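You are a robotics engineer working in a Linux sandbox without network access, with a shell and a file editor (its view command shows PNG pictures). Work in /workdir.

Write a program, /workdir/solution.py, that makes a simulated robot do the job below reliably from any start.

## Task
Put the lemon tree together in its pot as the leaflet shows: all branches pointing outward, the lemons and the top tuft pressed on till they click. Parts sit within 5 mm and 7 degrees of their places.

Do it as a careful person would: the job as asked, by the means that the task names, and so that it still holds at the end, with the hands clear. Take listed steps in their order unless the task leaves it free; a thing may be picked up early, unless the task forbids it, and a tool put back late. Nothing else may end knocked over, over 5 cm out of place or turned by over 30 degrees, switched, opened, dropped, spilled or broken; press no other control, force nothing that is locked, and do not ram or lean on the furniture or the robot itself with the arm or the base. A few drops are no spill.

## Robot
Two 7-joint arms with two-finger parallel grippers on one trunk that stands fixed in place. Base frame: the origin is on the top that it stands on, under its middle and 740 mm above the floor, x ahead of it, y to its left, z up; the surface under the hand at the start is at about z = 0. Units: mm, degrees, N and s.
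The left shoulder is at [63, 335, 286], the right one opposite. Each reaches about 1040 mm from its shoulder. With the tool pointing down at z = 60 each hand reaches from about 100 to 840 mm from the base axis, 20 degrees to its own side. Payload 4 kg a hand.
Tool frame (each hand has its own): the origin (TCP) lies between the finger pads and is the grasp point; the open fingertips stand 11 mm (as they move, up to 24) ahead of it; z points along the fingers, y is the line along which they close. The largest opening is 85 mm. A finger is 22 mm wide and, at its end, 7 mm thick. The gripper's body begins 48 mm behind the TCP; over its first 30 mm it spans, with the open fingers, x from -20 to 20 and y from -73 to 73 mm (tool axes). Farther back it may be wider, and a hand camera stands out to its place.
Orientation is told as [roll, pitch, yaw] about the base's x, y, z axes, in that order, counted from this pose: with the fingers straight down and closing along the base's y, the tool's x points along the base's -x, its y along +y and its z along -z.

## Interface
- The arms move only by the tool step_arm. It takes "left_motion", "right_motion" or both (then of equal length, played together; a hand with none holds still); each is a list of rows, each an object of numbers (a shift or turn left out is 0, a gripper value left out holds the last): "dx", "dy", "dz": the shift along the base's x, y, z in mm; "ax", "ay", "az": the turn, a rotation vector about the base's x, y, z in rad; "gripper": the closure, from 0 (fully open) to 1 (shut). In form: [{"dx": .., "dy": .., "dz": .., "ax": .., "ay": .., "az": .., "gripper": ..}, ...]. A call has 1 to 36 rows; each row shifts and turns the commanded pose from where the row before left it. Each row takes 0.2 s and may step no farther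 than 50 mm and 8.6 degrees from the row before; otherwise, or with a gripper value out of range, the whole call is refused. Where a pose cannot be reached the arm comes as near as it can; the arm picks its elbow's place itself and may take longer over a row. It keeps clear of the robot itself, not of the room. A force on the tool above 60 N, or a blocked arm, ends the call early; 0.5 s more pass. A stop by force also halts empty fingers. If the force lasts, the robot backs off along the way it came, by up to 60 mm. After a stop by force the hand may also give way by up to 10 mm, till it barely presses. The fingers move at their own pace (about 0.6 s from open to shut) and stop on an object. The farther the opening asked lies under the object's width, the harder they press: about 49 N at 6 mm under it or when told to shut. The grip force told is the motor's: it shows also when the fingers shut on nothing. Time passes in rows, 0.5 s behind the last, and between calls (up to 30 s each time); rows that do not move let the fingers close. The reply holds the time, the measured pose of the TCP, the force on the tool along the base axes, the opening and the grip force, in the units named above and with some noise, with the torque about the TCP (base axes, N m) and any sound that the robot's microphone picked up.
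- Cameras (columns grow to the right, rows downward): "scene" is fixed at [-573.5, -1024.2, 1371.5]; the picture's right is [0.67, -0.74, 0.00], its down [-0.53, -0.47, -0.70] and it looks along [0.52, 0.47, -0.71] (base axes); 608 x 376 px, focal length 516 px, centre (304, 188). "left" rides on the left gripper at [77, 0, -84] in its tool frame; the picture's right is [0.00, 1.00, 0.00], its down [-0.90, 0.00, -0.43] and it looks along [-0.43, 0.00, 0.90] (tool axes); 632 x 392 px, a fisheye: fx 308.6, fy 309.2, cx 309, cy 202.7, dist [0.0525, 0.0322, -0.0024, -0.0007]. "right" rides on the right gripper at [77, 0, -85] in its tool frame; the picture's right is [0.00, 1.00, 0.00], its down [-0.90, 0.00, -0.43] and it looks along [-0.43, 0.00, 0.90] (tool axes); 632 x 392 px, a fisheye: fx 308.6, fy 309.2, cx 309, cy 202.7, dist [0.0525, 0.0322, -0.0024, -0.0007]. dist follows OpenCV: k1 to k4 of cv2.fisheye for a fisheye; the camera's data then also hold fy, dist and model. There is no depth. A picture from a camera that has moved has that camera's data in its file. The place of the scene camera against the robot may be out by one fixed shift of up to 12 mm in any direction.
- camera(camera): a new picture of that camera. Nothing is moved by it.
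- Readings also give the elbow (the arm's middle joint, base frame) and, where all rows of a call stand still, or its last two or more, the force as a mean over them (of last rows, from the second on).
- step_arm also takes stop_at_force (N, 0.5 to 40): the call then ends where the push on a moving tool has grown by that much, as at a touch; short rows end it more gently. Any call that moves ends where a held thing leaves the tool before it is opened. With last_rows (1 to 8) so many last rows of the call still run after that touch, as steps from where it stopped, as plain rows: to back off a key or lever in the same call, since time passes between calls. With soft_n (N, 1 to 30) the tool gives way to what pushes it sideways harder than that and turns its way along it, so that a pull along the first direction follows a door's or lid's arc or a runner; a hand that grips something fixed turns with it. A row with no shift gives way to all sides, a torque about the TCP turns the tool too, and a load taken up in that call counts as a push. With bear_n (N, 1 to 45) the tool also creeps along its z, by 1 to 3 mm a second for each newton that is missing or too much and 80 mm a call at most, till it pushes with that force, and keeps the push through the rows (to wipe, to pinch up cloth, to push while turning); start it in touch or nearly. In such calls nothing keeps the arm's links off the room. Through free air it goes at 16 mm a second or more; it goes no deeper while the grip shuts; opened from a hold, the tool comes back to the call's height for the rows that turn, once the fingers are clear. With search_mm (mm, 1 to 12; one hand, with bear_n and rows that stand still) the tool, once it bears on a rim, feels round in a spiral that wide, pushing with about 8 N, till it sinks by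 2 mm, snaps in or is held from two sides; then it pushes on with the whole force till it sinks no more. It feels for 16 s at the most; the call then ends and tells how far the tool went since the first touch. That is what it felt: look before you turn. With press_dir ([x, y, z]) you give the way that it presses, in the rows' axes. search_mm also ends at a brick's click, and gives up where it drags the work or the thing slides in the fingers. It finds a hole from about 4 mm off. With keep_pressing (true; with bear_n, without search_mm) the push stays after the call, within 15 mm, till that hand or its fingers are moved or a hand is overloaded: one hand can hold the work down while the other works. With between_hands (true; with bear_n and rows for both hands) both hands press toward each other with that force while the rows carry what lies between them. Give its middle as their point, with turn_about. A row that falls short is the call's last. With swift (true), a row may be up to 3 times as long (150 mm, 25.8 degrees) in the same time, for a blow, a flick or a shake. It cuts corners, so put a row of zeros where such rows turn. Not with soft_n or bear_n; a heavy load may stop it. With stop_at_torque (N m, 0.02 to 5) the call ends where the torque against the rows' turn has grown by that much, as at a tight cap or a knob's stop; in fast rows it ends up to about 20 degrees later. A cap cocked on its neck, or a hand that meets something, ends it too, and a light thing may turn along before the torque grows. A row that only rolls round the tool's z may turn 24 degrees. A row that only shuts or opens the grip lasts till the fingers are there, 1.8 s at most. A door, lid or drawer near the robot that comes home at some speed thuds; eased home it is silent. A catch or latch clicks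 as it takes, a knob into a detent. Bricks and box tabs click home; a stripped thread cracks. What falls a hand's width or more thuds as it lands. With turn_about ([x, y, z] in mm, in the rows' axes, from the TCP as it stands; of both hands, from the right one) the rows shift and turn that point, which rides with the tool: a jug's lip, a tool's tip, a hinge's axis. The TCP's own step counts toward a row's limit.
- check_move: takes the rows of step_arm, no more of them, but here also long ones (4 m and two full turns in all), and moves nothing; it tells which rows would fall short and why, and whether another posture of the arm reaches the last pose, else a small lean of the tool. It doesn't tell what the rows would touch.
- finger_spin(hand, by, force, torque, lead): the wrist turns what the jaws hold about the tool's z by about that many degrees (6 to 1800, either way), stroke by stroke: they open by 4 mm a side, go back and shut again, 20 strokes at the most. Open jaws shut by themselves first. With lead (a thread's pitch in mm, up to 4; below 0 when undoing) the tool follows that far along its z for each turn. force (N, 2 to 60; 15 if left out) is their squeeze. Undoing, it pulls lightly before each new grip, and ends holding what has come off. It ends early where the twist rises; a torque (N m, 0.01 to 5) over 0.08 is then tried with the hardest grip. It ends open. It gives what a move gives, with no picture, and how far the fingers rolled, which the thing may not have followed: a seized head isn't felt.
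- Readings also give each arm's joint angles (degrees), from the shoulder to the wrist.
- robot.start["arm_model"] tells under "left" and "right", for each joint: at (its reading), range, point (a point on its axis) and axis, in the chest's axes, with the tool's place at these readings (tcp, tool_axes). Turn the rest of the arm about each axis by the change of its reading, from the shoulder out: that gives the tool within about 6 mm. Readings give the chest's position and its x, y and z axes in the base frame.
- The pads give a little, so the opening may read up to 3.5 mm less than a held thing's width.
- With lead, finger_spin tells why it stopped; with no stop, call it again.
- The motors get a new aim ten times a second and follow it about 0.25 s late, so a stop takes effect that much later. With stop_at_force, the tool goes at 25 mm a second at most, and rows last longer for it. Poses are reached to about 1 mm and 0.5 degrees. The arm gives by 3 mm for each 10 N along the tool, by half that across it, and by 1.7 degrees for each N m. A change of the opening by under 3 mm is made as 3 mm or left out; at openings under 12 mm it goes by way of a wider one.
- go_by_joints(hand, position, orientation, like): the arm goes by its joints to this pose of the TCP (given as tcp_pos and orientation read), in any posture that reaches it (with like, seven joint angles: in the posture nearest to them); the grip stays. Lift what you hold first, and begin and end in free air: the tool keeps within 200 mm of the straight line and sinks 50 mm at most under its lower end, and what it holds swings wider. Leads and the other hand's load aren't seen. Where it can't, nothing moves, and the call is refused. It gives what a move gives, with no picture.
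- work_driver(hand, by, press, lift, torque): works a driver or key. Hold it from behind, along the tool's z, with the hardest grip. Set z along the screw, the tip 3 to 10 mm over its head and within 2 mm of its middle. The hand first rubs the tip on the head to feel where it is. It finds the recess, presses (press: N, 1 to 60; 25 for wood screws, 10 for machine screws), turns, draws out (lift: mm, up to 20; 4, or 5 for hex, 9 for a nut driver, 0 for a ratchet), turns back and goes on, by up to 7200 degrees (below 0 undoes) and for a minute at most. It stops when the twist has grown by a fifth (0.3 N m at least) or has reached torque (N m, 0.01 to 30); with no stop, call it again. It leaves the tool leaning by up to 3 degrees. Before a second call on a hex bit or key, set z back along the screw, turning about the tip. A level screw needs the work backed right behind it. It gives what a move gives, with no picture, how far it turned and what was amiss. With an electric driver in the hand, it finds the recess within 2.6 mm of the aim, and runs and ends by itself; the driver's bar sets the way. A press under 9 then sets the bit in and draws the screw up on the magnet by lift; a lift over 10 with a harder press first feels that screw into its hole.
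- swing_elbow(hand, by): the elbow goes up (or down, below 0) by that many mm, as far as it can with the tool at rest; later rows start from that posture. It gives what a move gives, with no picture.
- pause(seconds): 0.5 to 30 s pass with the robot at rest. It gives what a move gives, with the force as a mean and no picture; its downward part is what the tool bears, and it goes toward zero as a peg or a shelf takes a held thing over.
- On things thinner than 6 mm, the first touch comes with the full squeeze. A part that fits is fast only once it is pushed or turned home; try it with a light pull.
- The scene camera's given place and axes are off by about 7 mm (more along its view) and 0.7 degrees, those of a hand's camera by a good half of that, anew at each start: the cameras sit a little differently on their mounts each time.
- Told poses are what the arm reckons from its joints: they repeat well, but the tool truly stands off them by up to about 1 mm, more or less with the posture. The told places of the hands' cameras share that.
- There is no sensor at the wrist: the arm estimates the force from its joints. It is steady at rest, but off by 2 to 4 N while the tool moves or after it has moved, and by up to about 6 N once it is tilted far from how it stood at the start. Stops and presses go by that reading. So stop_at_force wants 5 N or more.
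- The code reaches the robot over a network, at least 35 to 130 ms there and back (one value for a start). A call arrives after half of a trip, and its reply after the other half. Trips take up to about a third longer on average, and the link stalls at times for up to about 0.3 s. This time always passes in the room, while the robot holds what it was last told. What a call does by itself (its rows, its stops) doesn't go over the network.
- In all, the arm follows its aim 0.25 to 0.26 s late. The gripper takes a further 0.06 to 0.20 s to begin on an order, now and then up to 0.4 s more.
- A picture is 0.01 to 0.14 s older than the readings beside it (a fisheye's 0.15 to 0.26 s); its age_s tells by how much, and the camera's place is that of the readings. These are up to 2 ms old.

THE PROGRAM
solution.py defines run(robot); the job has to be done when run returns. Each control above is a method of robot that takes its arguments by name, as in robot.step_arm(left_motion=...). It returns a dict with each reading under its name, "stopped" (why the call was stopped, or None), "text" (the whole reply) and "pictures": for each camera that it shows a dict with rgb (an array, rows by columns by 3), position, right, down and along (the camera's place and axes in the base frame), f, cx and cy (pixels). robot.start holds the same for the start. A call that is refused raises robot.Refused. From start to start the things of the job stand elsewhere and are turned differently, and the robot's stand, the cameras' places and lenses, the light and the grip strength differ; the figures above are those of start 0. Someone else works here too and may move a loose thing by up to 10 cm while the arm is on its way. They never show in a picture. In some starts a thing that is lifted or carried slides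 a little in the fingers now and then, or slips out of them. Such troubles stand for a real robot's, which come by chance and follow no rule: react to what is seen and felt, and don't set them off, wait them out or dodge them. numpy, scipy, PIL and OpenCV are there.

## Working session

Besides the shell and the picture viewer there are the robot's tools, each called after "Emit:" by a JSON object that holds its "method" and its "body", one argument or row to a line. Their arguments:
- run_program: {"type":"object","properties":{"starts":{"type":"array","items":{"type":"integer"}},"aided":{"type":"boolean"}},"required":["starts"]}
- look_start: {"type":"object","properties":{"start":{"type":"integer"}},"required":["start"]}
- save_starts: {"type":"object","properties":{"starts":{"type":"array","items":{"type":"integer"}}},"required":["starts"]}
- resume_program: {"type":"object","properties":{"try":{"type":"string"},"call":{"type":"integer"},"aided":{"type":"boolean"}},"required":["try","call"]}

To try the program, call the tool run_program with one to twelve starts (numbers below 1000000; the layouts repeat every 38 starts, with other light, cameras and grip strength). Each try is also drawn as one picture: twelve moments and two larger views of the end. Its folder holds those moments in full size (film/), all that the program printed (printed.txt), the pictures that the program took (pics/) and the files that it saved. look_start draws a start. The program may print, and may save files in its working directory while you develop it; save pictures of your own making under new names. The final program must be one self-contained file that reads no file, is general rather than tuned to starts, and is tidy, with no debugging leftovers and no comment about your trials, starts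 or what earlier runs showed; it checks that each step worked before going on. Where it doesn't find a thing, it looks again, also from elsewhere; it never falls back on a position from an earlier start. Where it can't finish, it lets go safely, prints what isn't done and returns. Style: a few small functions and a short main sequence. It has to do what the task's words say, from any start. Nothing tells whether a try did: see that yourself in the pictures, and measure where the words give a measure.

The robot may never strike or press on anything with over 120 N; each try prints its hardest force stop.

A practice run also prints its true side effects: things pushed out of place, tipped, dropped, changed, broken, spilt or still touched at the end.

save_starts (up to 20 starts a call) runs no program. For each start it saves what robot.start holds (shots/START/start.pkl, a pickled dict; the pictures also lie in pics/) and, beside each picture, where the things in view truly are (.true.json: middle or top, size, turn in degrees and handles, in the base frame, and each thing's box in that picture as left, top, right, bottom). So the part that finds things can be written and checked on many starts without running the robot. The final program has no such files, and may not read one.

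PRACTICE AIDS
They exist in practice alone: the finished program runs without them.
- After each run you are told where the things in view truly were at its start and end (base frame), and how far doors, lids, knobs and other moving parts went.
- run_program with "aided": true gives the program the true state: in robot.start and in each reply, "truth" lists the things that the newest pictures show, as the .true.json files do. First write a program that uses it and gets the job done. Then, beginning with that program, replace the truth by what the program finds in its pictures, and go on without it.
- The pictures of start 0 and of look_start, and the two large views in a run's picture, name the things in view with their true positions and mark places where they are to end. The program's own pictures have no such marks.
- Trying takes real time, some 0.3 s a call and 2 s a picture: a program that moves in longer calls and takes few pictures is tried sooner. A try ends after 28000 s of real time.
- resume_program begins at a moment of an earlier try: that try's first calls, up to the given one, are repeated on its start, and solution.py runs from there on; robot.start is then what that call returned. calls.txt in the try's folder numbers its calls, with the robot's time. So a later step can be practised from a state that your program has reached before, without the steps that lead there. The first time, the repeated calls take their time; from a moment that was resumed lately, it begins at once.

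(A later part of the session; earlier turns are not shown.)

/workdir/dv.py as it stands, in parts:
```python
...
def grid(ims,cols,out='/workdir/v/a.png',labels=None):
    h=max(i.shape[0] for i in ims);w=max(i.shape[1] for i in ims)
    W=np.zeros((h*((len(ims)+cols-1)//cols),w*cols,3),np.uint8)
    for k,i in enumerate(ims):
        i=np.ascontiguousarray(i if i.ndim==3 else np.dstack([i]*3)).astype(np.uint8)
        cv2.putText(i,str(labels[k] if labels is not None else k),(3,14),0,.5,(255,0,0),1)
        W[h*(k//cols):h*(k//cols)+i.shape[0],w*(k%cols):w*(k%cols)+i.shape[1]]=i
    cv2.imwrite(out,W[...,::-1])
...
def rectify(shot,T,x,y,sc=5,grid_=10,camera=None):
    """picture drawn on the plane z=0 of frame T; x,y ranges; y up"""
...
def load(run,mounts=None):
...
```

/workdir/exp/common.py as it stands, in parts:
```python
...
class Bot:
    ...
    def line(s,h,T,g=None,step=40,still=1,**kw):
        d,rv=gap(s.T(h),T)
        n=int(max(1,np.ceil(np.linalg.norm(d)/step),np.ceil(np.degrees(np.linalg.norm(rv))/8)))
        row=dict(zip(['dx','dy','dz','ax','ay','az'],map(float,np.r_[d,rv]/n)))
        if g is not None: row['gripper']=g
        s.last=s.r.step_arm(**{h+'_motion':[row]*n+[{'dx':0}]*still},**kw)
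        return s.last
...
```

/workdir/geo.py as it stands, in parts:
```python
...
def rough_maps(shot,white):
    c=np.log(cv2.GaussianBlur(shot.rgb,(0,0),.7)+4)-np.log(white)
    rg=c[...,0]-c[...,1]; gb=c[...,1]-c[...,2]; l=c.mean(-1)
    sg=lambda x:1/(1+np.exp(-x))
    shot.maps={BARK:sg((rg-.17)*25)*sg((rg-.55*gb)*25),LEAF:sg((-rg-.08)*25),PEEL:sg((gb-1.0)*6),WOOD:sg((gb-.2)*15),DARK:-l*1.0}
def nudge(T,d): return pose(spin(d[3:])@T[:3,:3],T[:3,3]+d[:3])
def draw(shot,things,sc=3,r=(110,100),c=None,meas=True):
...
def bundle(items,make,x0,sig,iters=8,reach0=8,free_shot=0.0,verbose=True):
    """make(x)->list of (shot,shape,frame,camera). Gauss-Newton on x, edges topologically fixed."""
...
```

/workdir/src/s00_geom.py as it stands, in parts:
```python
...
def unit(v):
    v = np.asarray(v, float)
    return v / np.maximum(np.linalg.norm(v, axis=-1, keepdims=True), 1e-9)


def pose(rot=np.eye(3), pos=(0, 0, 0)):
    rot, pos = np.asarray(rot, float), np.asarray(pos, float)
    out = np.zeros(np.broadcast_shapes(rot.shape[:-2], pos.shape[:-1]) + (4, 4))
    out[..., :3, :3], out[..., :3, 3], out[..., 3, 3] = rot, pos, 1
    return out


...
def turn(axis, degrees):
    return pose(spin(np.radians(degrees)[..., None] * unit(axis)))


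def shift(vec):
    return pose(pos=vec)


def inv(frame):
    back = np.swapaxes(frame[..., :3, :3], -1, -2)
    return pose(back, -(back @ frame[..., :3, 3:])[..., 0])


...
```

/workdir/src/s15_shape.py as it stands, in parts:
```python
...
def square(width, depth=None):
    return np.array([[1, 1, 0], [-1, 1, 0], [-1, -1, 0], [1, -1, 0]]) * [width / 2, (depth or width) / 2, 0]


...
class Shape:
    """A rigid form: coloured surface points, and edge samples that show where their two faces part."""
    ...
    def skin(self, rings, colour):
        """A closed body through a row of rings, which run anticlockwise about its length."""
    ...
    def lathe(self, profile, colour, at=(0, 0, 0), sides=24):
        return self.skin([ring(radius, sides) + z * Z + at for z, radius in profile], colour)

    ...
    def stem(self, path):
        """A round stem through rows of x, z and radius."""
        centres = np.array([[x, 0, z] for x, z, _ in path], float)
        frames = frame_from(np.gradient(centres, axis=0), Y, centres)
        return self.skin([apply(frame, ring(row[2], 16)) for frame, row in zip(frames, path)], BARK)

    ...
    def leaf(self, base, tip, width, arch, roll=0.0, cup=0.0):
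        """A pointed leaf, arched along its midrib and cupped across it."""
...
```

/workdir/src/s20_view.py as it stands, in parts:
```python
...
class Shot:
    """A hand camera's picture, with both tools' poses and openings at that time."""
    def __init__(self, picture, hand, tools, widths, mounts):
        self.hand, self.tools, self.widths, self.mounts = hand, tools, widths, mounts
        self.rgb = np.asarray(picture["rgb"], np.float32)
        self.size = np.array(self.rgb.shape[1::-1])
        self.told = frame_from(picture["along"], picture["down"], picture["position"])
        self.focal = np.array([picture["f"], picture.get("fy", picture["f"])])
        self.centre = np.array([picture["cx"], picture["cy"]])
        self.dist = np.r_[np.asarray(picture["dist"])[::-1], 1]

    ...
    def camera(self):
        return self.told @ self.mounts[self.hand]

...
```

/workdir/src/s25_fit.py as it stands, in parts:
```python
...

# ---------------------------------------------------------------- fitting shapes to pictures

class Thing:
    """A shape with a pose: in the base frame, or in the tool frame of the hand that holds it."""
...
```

View /workdir/v/a.png

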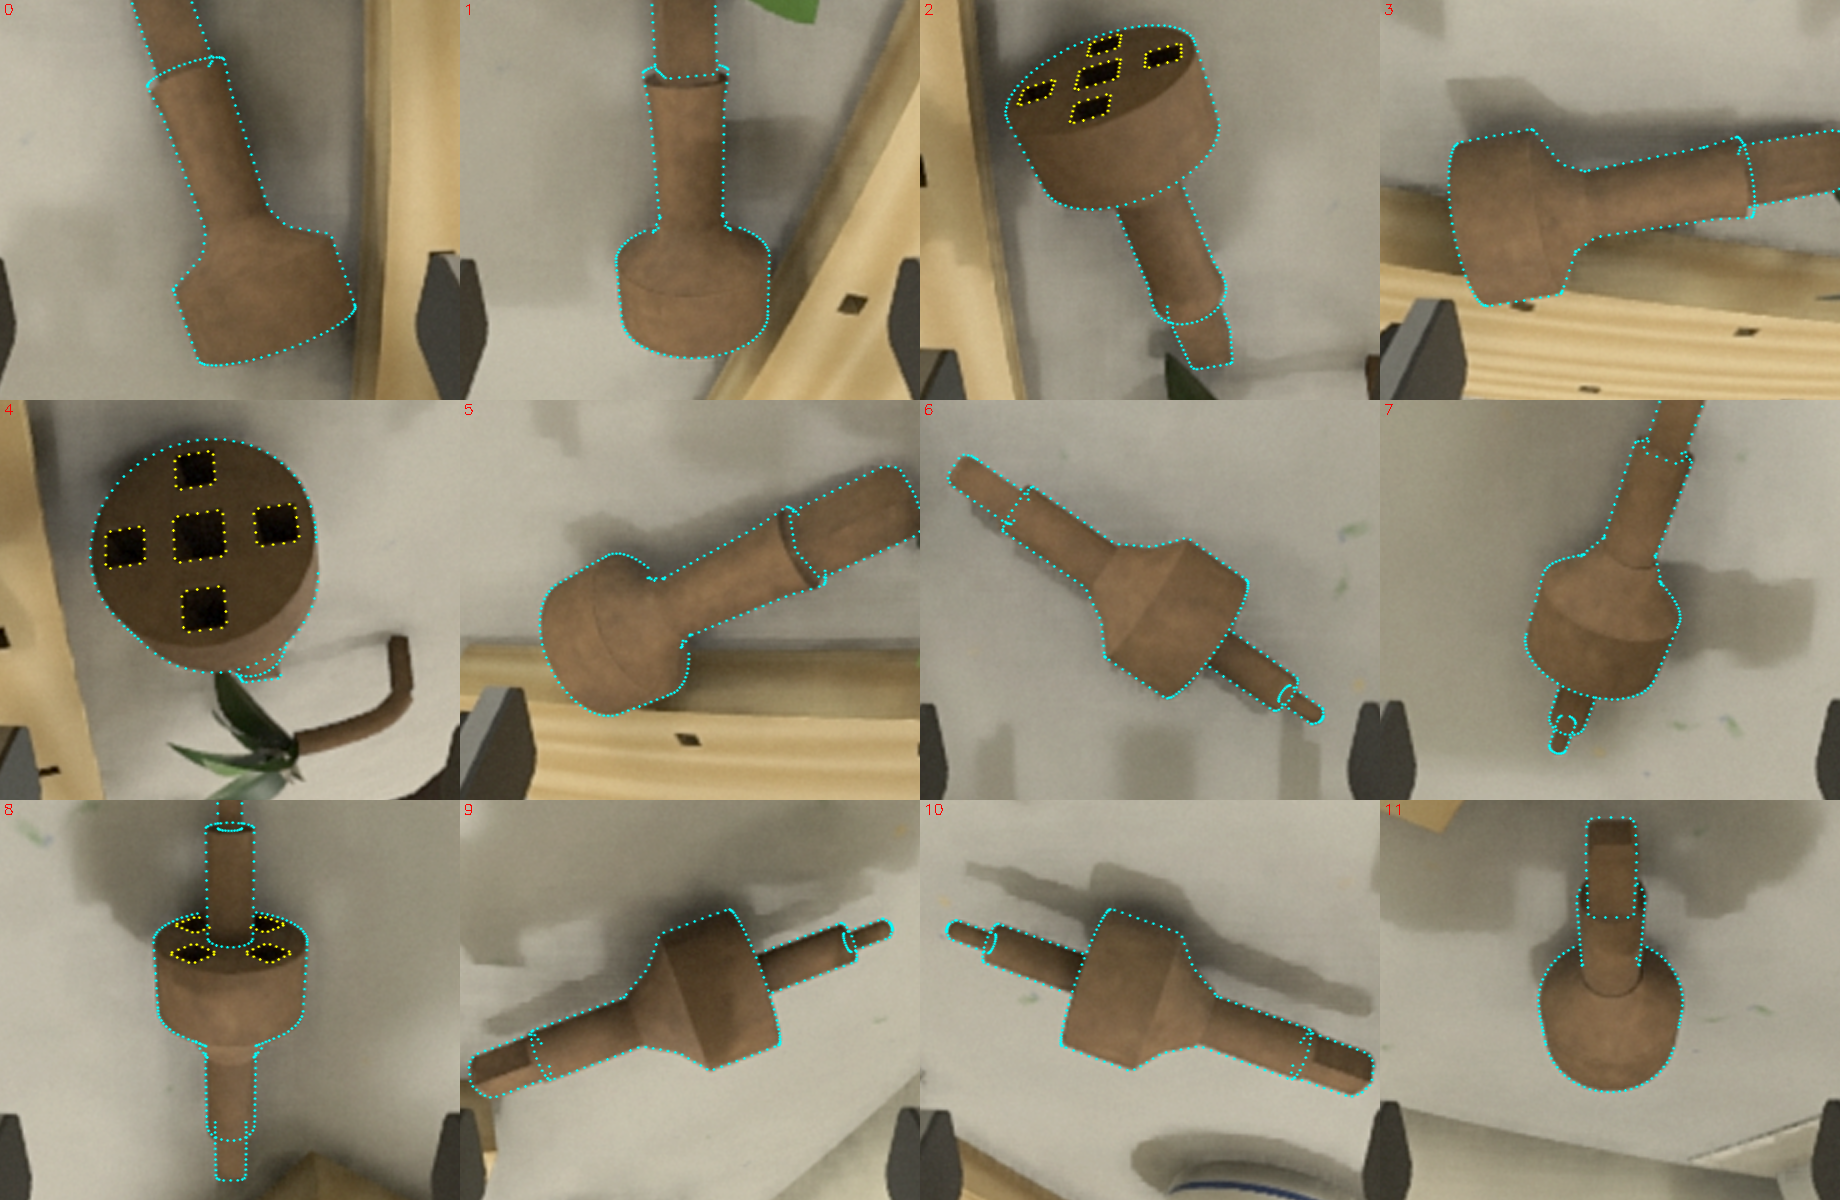

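```bash
cd /workdir; cat >> dv.py <<'EOF'
def loadpic(path,mounts):
    import json
    from s20_view import Shot
    p=json.load(open(path+'.json')); p['rgb']=cv2.imread(path+'.png')[...,::-1].copy()
    return Shot(p,'left' if 'left' in path else 'right',{},{},mounts)
EOF
cat > g4.py <<'EOF'
from g3 import *
E=[loadpic('runs/002_start0/pics/'+n,M) for n in ('027_right','032_right')]
for s in E: rough_maps(s,np.array([160,155,138.]))
FS=shift([632,-468,20])@turn(Z,178)@turn(Y,20)@shift([-44.5,0,-36.5])
FB=shift([211,-142,20])@turn(Z,180)@turn(Y,9)@shift([-59.5,0,-29])
FR=shift([420,213,37])@turn(Z,93)@turn(Y,2)@shift([-59.5,0,-29])
if __name__=='__main__':
  ims=[rectify(E[0],FS@shift([0,0,55]),(-15,110),(-45,45),5),rectify(S[27],FS@shift([0,0,55]),(-15,110),(-45,45),5),rectify(S[24],FS@pose(np.c_[X,Z,-Y]),(-15,110),(-5,85),5),
  rectify(S[45],FR@shift([0,0,20]),(10,135),(-45,45),5),rectify(E[1],FB@shift([0,0,20]),(10,135),(-45,45),5),rectify(S[47],FR@shift([90,0,0])@pose(np.c_[Y,Z,X]),(-62,63),(-25,65),5)]
  grid(ims,3)
EOF
python3 g4.py
```

```text
(no output)
```

View /workdir/v/a.png

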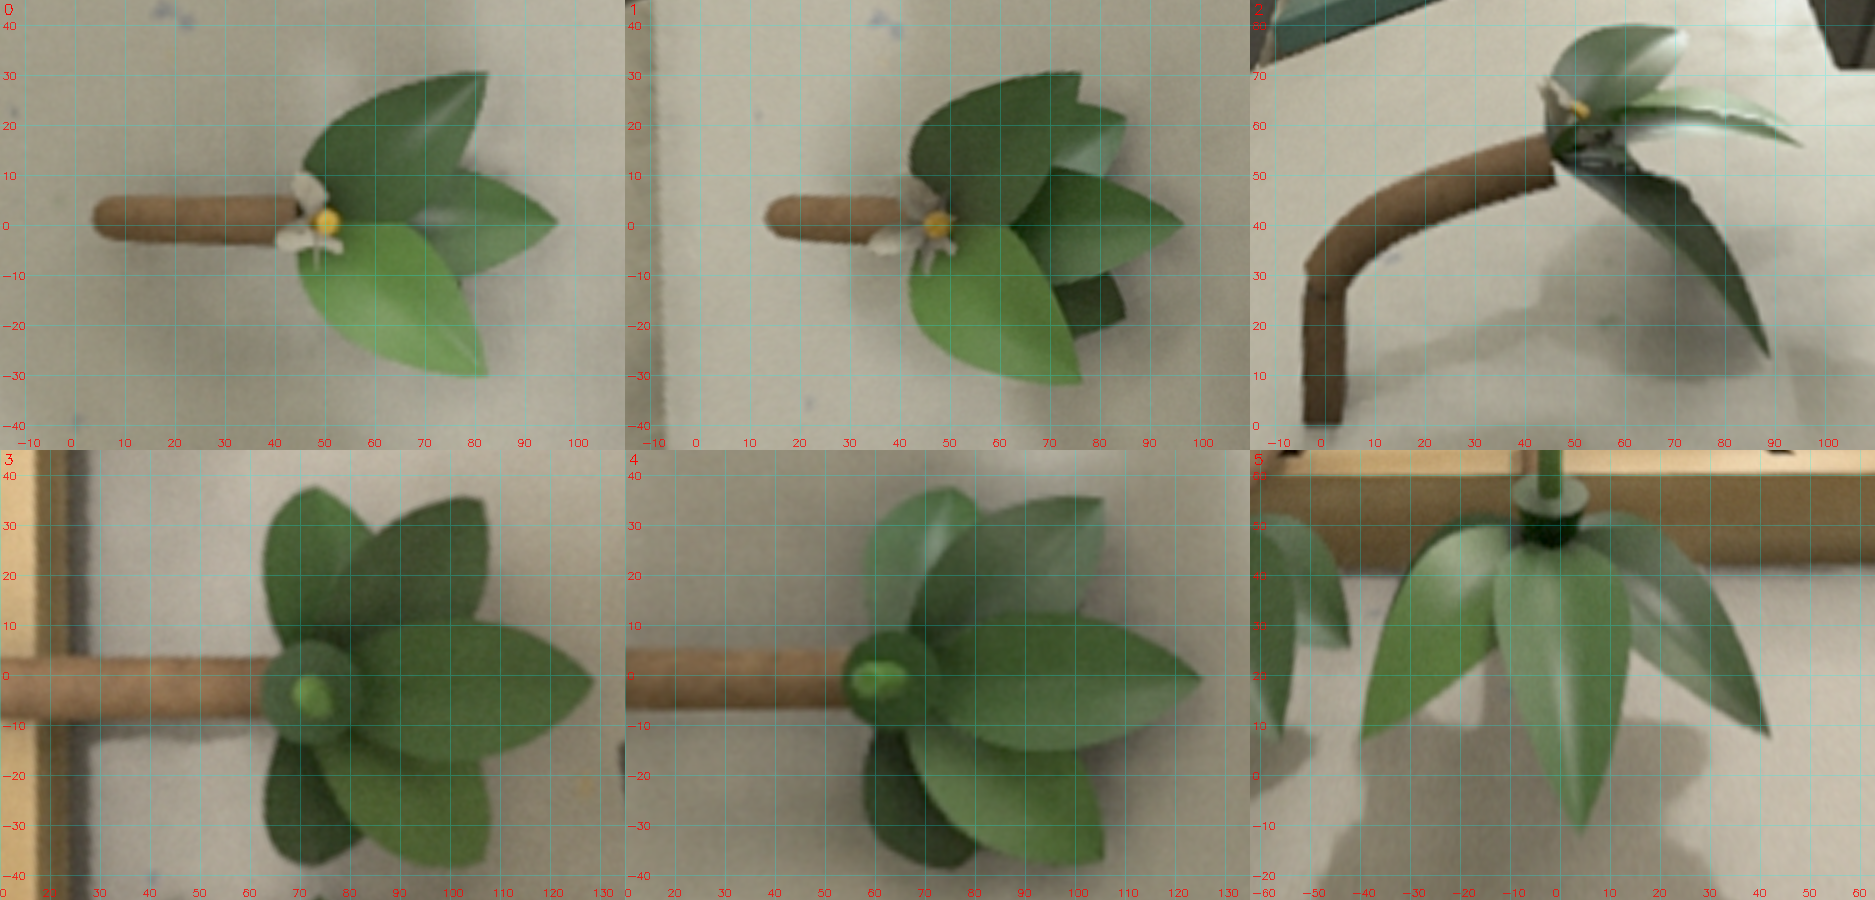

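```bash
cd /workdir; cat > g5.py <<'EOF'
from g4 import *
import g3
def fit2(groups,build,p0,ps,reach0=8,iters=9):
    n=len(p0); cache={}; ns=sum(len(g[0]) for g in groups); G=len(groups)
    def make(x):
        k=tuple(x[:n])
        if k not in cache: cache[k]=build(x[:n])
        out=[]
        for j,(shots,F0) in enumerate(groups):
            F=nudge(F0,x[n+6*j:n+6*j+6])
            for s in shots: i=len(out); out.append((s,cache[k],F,s.camera@shift(x[n+6*G+3*i:n+6*G+3+3*i])))
        return out
    x=bundle(None,make,list(p0)+[0]*(6*G+3*ns),list(ps)+[2,2,2,.02,.02,.02]*G+[.2]*3*ns,iters=iters,reach0=reach0)
    print(x[:n].round(2).tolist())
    for j in range(G): print(x[n+6*j:n+6*j+3],np.degrees(x[n+6*j+3:n+6*j+6]))
    return x[:n],[draw(s,[Thing(sh,inv(cam@inv(s.camera))@F)],sc=2,r=(115,95)) for s,sh,F,cam in make(x)]
def leaves(s,base,rows):
    for x,y,z,w,arch,roll,cup in rows:
        for sg in ((1,-1) if y else (1,)): s.leaf(base,(x,sg*y,z),w,arch,sg*roll,cup)
    return s
def peg(s,w,h,ch): return s.skin([square(w-2*ch),square(w)+2*ch*Z,square(w)+h*Z],BARK)
def branch(p):
    w,h,ch=p[:3]; s=peg(Shape(),w,h,ch)
    s.stem([(0,p[3],p[4]),(5,p[5],p[6]),(12,p[7],p[8]),(30,p[9],p[10]),(66,p[11],p[12])])
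    x,z0,r0,z1,r1,rs,z2=p[13:20]
    s.lathe([(z0,r0),(z1,r1)],LEAF,(x,0,0),16).lathe([(z1,rs),(z2,rs)],LEAF,(x,0,0),12)
    return leaves(s,(p[20],0,p[21]),[(p[22],0,p[23],p[24],p[25],0,p[26]),p[27:34],p[34:41]])
def sprig(p):
    w,h,ch=p[:3]; s=peg(Shape(),w,h,ch)
    s.stem([(0,p[3],p[4]),(6,p[5],p[6]),(14,p[7],p[8]),(28,p[9],p[10]),(p[13],p[11],p[12])])
    return leaves(s,(p[14],0,p[15]),[(p[16],0,p[17],p[18],p[19],0,p[20]),p[21:28],p[28:35]])
if __name__=='__main__':
  L=[4,4,4,3,3,15,.2]
  p,a=fit2([([S[42],S[43],S[44],E[1]],FB),(S[45:49],FR)],branch,[8,27,.7,28,4.5,32,5,35,5.5,35,6,35,5.5, 70,32,5,44,8.5,2.5,58, 70,33, 126,29,26,8,.2, 107,37,15,26,8,0,.2, 76,39,3,24,8,0,.2],[.5,1,.3]+[2]*17+[2,2,4,4,3,3,.2]+L+L)
  p,b=fit2([(S[24:28]+[E[0]],FS)],sprig,[8,27,.7,28,4.5,36,4.7,42,5,48,5,53,5,46, 46,54, 96,56,23,7,.2, 82,29,64,23,7,0,.2, 84,20,25,23,7,0,.2],[.5,1,.3]+[2]*11+[2,2,4,4,3,3,.2]+L+L)
  grid(a+b[:4],4)
EOF
time python3 g5.py
```

```text
n 1153.0 rms 0.28 inl 0.76
[7.77, 27.47, 0.82, 27.74, 5.51, 31.8, 5.61, 34.87, 5.64, 33.7, 5.6, 33.88, 5.57, 69.33, 33.01, 4.17, 43.57, 8.9, 2.82, 56.44, 69.81, 32.4, 125.18, 26.16, 25.48, 6.94, 0.21, 105.05, 35.92, 20.26, 25.68, 6.62, 8.16, 0.2, 73.01, 39.77, 10.15, 25.29, 6.53, 12.95, 0.16]
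[-0.82  0.4   0.76] [ 0.12  0.35 -0.01]
[0.82 0.67 1.68] [0.07 0.15 0.19]
n 659.0 rms 0.27 inl 0.78
[7.85, 27.13, 0.8, 27.9, 5.1, 35.78, 5.03, 41.1, 5.04, 46.83, 5.06, 52.12, 5.04, 45.76, 45.86, 52.34, 97.27, 53.56, 23.63, 6.42, 0.2, 81.3, 28.07, 69.66, 23.63, 6.48, 7.69, 0.13, 79.37, 23.82, 28.42, 23.72, 7.58, 8.51, 0.02]
[-0.23 -1.09  1.11] [-0.34 -0.1  -0.24]
real	0m11.340s
user	0m8.450s
sys	0m0.985s
```

View /workdir/v/a.png

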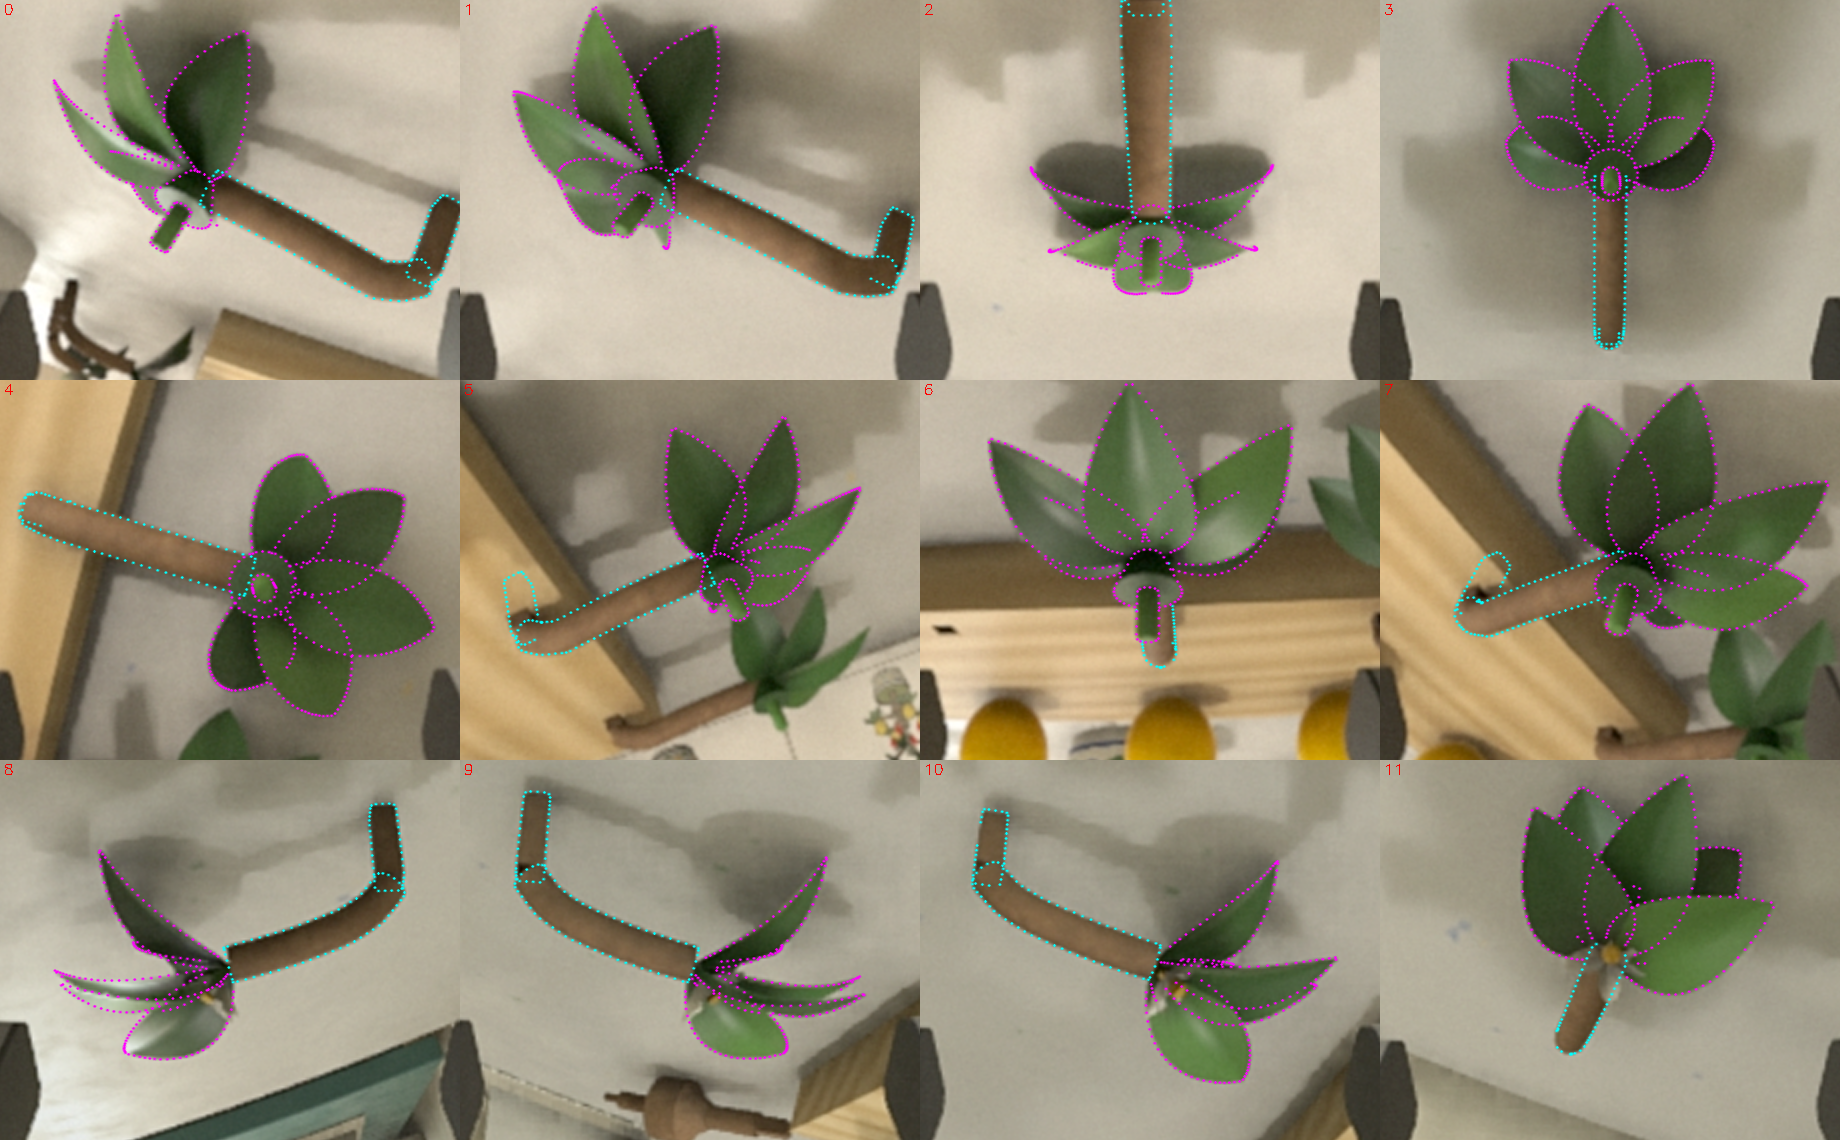

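```bash
cd /workdir; cat > g6.py <<'EOF'
from g5 import *
E2=[loadpic('runs/002_start0/pics/'+n,M) for n in ('025_right','016_left','000_left','000_right')]
for s in E2: rough_maps(s,np.array([160,155,138.]) if s.hand=='right' else np.array([185,173,158.]))
ZS=[0,2,6,12,20,28,36,44,50,54,58,61]
def lemon(p): return Shape().lathe(list(zip(ZS,p[:12]))+[(p[12],1)],PEEL)
def tuft(p):
    s=Shape().lathe([(0,p[0]),(2,p[1]),(p[2],p[1]),(p[3],p[4])],BARK)
    for a0,(zb,r,z,w,arch,cup) in ((p[5],p[6:12]),(p[12],p[13:19])):
        for k in range(3):
            a=np.radians(a0+120*k); s.leaf((0,0,zb),(r*np.cos(a),r*np.sin(a),z),w,arch,0,cup)
    return s
def rack(p): return Shape(3).box((-p[0]/2,-p[1]/2,0),(p[0]/2,p[1]/2,p[2]),WOOD)
p,a=fit2([(S[49:52]+[E2[1]],shift([256,52,30]))],lemon,[4,9,14,18,21,22,21,17,12,7,4,3,62],[3]*13)
ims=[rectify(S[28],shift([490,-345,100]),(-40,40),(-40,40),4.5),rectify(E2[2],shift([0,0,30]),(200,700),(-450,200),.9,50),rectify(E2[3],shift([0,0,30]),(200,700),(-500,150),.9,50)]
grid(a[:3]+ims,3)
EOF
time python3 g6.py
```

```text
n 186.0 rms 0.27 inl 0.78
[4.0, 9.95, 14.97, 19.04, 20.93, 22.34, 21.94, 18.96, 15.54, 10.65, 5.55, 3.85, 61.92]
[0.65 0.12 0.3 ] [ 0.45 -0.39 -0.02]
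real	0m3.159s
user	0m1.680s
sys	0m0.830s
```

View /workdir/v/a.png

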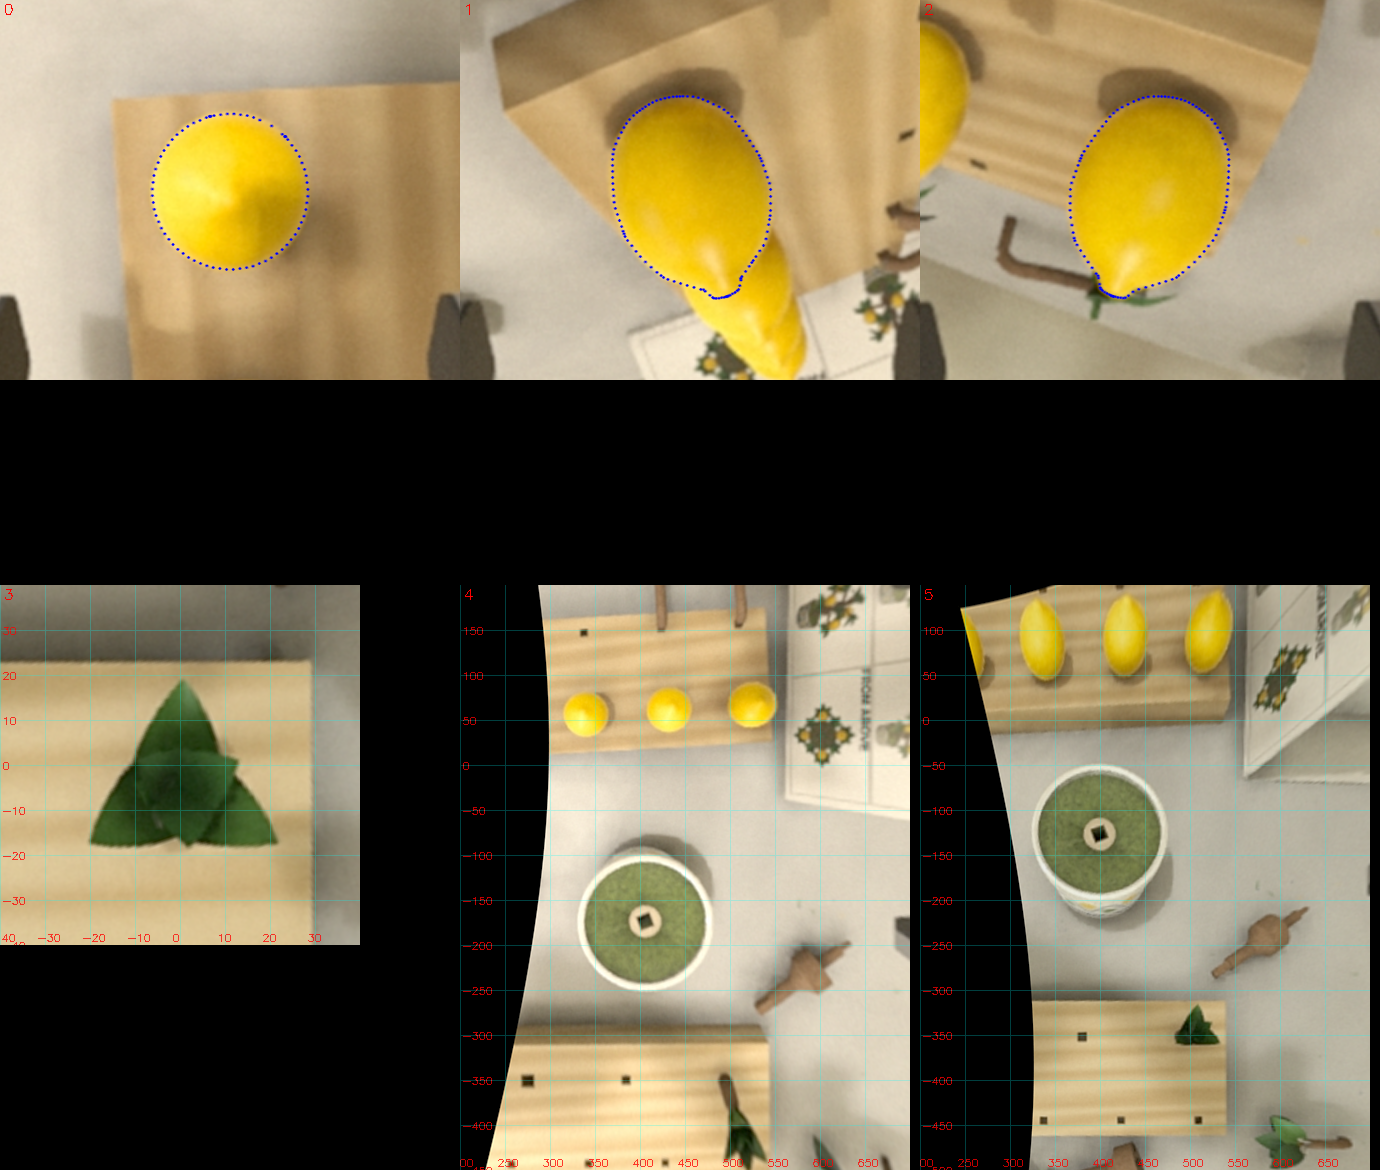

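```bash
cd /workdir; cat > g7.py <<'EOF'
from g5 import *
E2=[loadpic('runs/002_start0/pics/'+n,M) for n in ('025_right',)]
for s in E2: rough_maps(s,np.array([160,155,138.]))
def tuft(p):
    s=Shape().lathe([(0,p[0]),(2,p[1]),(p[2],p[1]),(p[3],p[4])],BARK)
    for a0,(zb,r,z,w,arch,cup) in ((p[5],p[6:12]),(p[12],p[13:19])):
        for k in range(3):
            a=np.radians(a0+120*k); s.leaf((0,0,zb),(r*np.cos(a),r*np.sin(a),z),w,arch,0,cup)
    return s
p,a=fit2([(S[28:31]+E2,shift([490.5,-350,30]))],tuft,[7,8,26,33,4, 90,31,24,72,20,4,.2, 30,31,13,83,20,4,.2],[2,2,3,3,2,10,3,3,4,3,3,.2,20,3,3,4,3,3,.2])
grid(a,4)
import json
ims=[]
for i in range(20):
    st=pickle.load(open(f'shots/{i}/start.pkl','rb'))
    tr=json.load(open(f'shots/{i}/pics/000_scene.true.json'))['things']
    L=np.mean([t['centre'] for t in tr if 'lemon' in t['name']],0)
    p=st['pictures']['scene']
    xs=np.arange(-150,1000,3.); ys=np.arange(600,-1100,-3.)+L[1]
    P=np.stack(np.broadcast_arrays(xs[None],ys[:,None],0),-1)-p['position']
    u=np.stack([P@p['right'],P@p['down']],-1)/(P@p['along'])[...,None]*p['f']+[p['cx'],p['cy']]
    im=cv2.remap(p['rgb'],u.astype(np.float32),None,cv2.INTER_LINEAR)
    for gx in (0,560,800): cv2.line(im,(int((gx+150)/3),0),(int((gx+150)/3),600),(0,255,255))
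    for gy in (400,0,-100,-800): cv2.line(im,(0,int((600-gy)/3)),(600,int((600-gy)/3)),(0,255,255))
    cv2.putText(im,'%d %d'%tuple(L[:2]),(40,14),0,.5,(255,0,0))
    ims.append(cv2.resize(im,None,fx=.7,fy=.7,interpolation=cv2.INTER_AREA))
grid(ims,7,'v/b.png')
EOF
time python3 g7.py
```

```text
n 391.0 rms 0.35 inl 0.67
[7.19, 7.88, 27.34, 33.12, 5.72, 90.2, 31.7, 23.92, 73.29, 21.01, 4.56, 0.16, 30.55, 30.96, 12.24, 83.04, 21.65, 4.9, 0.24]
[-0.36 -0.33  0.89] [-0.16 -0.05 -0.04]
real	0m3.951s
user	0m3.123s
sys	0m0.957s
```

View /workdir/v/a.png

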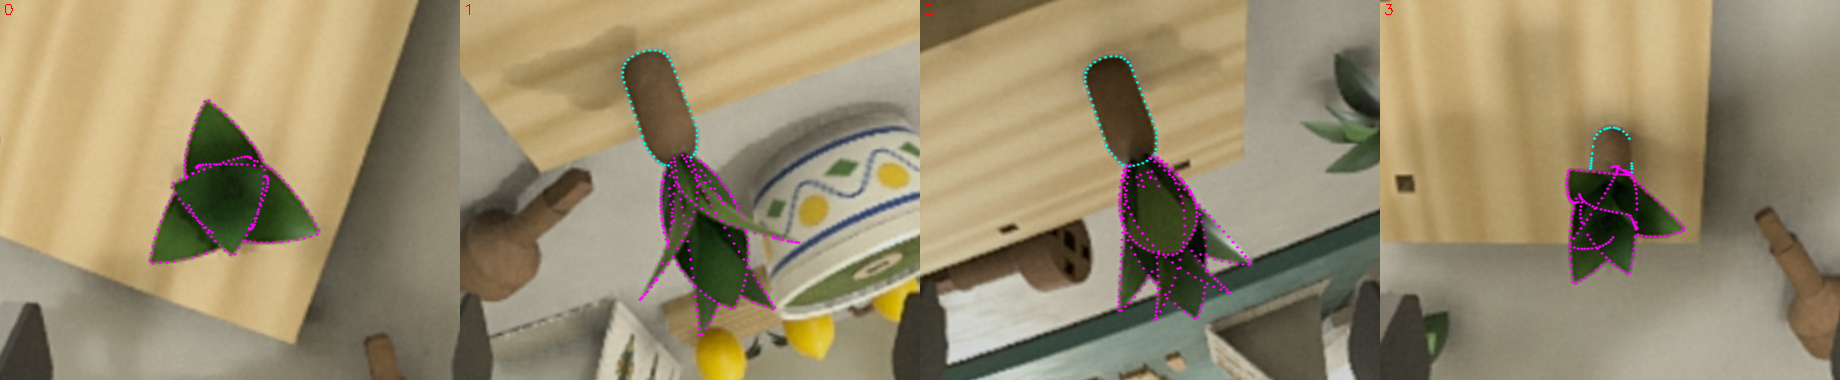

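View /workdir/v/b.png

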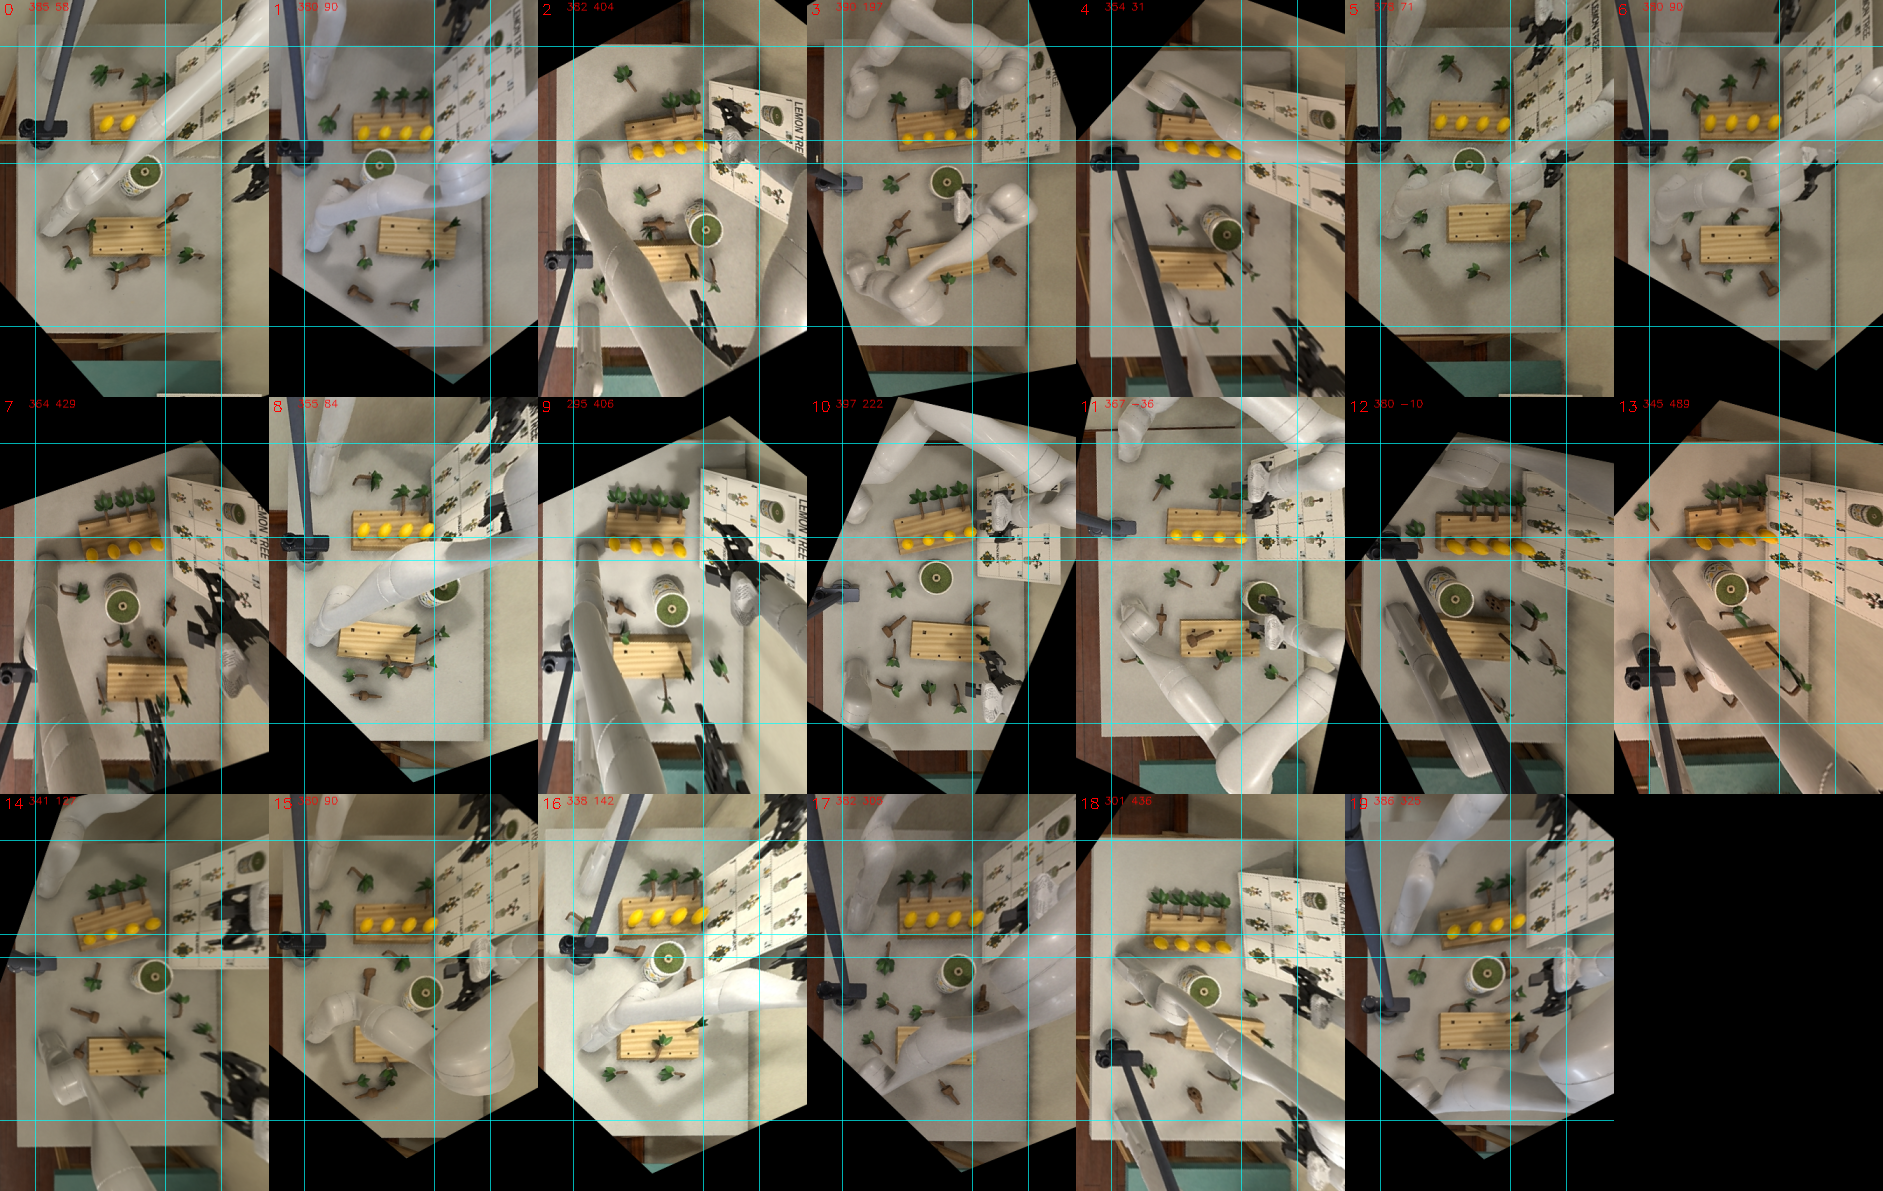

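```bash
cd /workdir
cat > g8.py <<'EOF'
from g3 import *
A=loadpic('runs/002_start0/pics/003_left',M); S4=load(4,M)
best=[]
def plane(x0,tilt): 
    up=np.array([np.sin(np.radians(tilt)),0,np.cos(np.radians(tilt))]); return pose(np.c_[-Y,up,np.cross(-Y,up)],[x0,0,0])
def rect(s,T): return rectify(s,T,(-380,60),(-20,240),1,0).mean(-1).astype(np.float32)
for x0 in range(545,580,3):
  for tilt in range(10,50,2):
    a,b=rect(A,plane(x0,tilt)),rect(S4[15],plane(x0,tilt))
    a=(a-cv2.GaussianBlur(a,(0,0),8))[60:235,60:390];b=(b-cv2.GaussianBlur(b,(0,0),8))[60:235,60:390]
    best.append((np.corrcoef(a.ravel(),b.ravel())[0,1],x0,tilt))
print(sorted(best)[-4:]); _,x0,tilt=max(best)
def axis_plane(s,c,ax):
    n=unit(s.camera[:3,3]-c); n=unit(n-ax*(n@ax)); return pose(np.c_[np.cross(ax,n),ax,n],c)
grid([rectify(S4[15],plane(x0,tilt),(-380,80),(-20,330),1.6,20),rectify(S4[16],shift([0,0,0]),(400,860),(250,600),1.6,20),
 rectify(S4[17],shift([0,0,0]),(400,860),(-900,-550),1.6,20),rectify(S[29],axis_plane(S[29],np.array([400.7,-152.3,0]),Z),(-90,90),(-30,110),4,10)],2)
EOF
time python3 g8.py
```

```text
[(np.float64(0.9101424537472533), 578, 28), (np.float64(0.9102491368335269), 578, 30), (np.float64(0.9125049245360184), 572, 32), (np.float64(0.9188071428578101), 575, 30)]
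real	0m11.536s
user	0m8.230s
sys	0m1.324s
```

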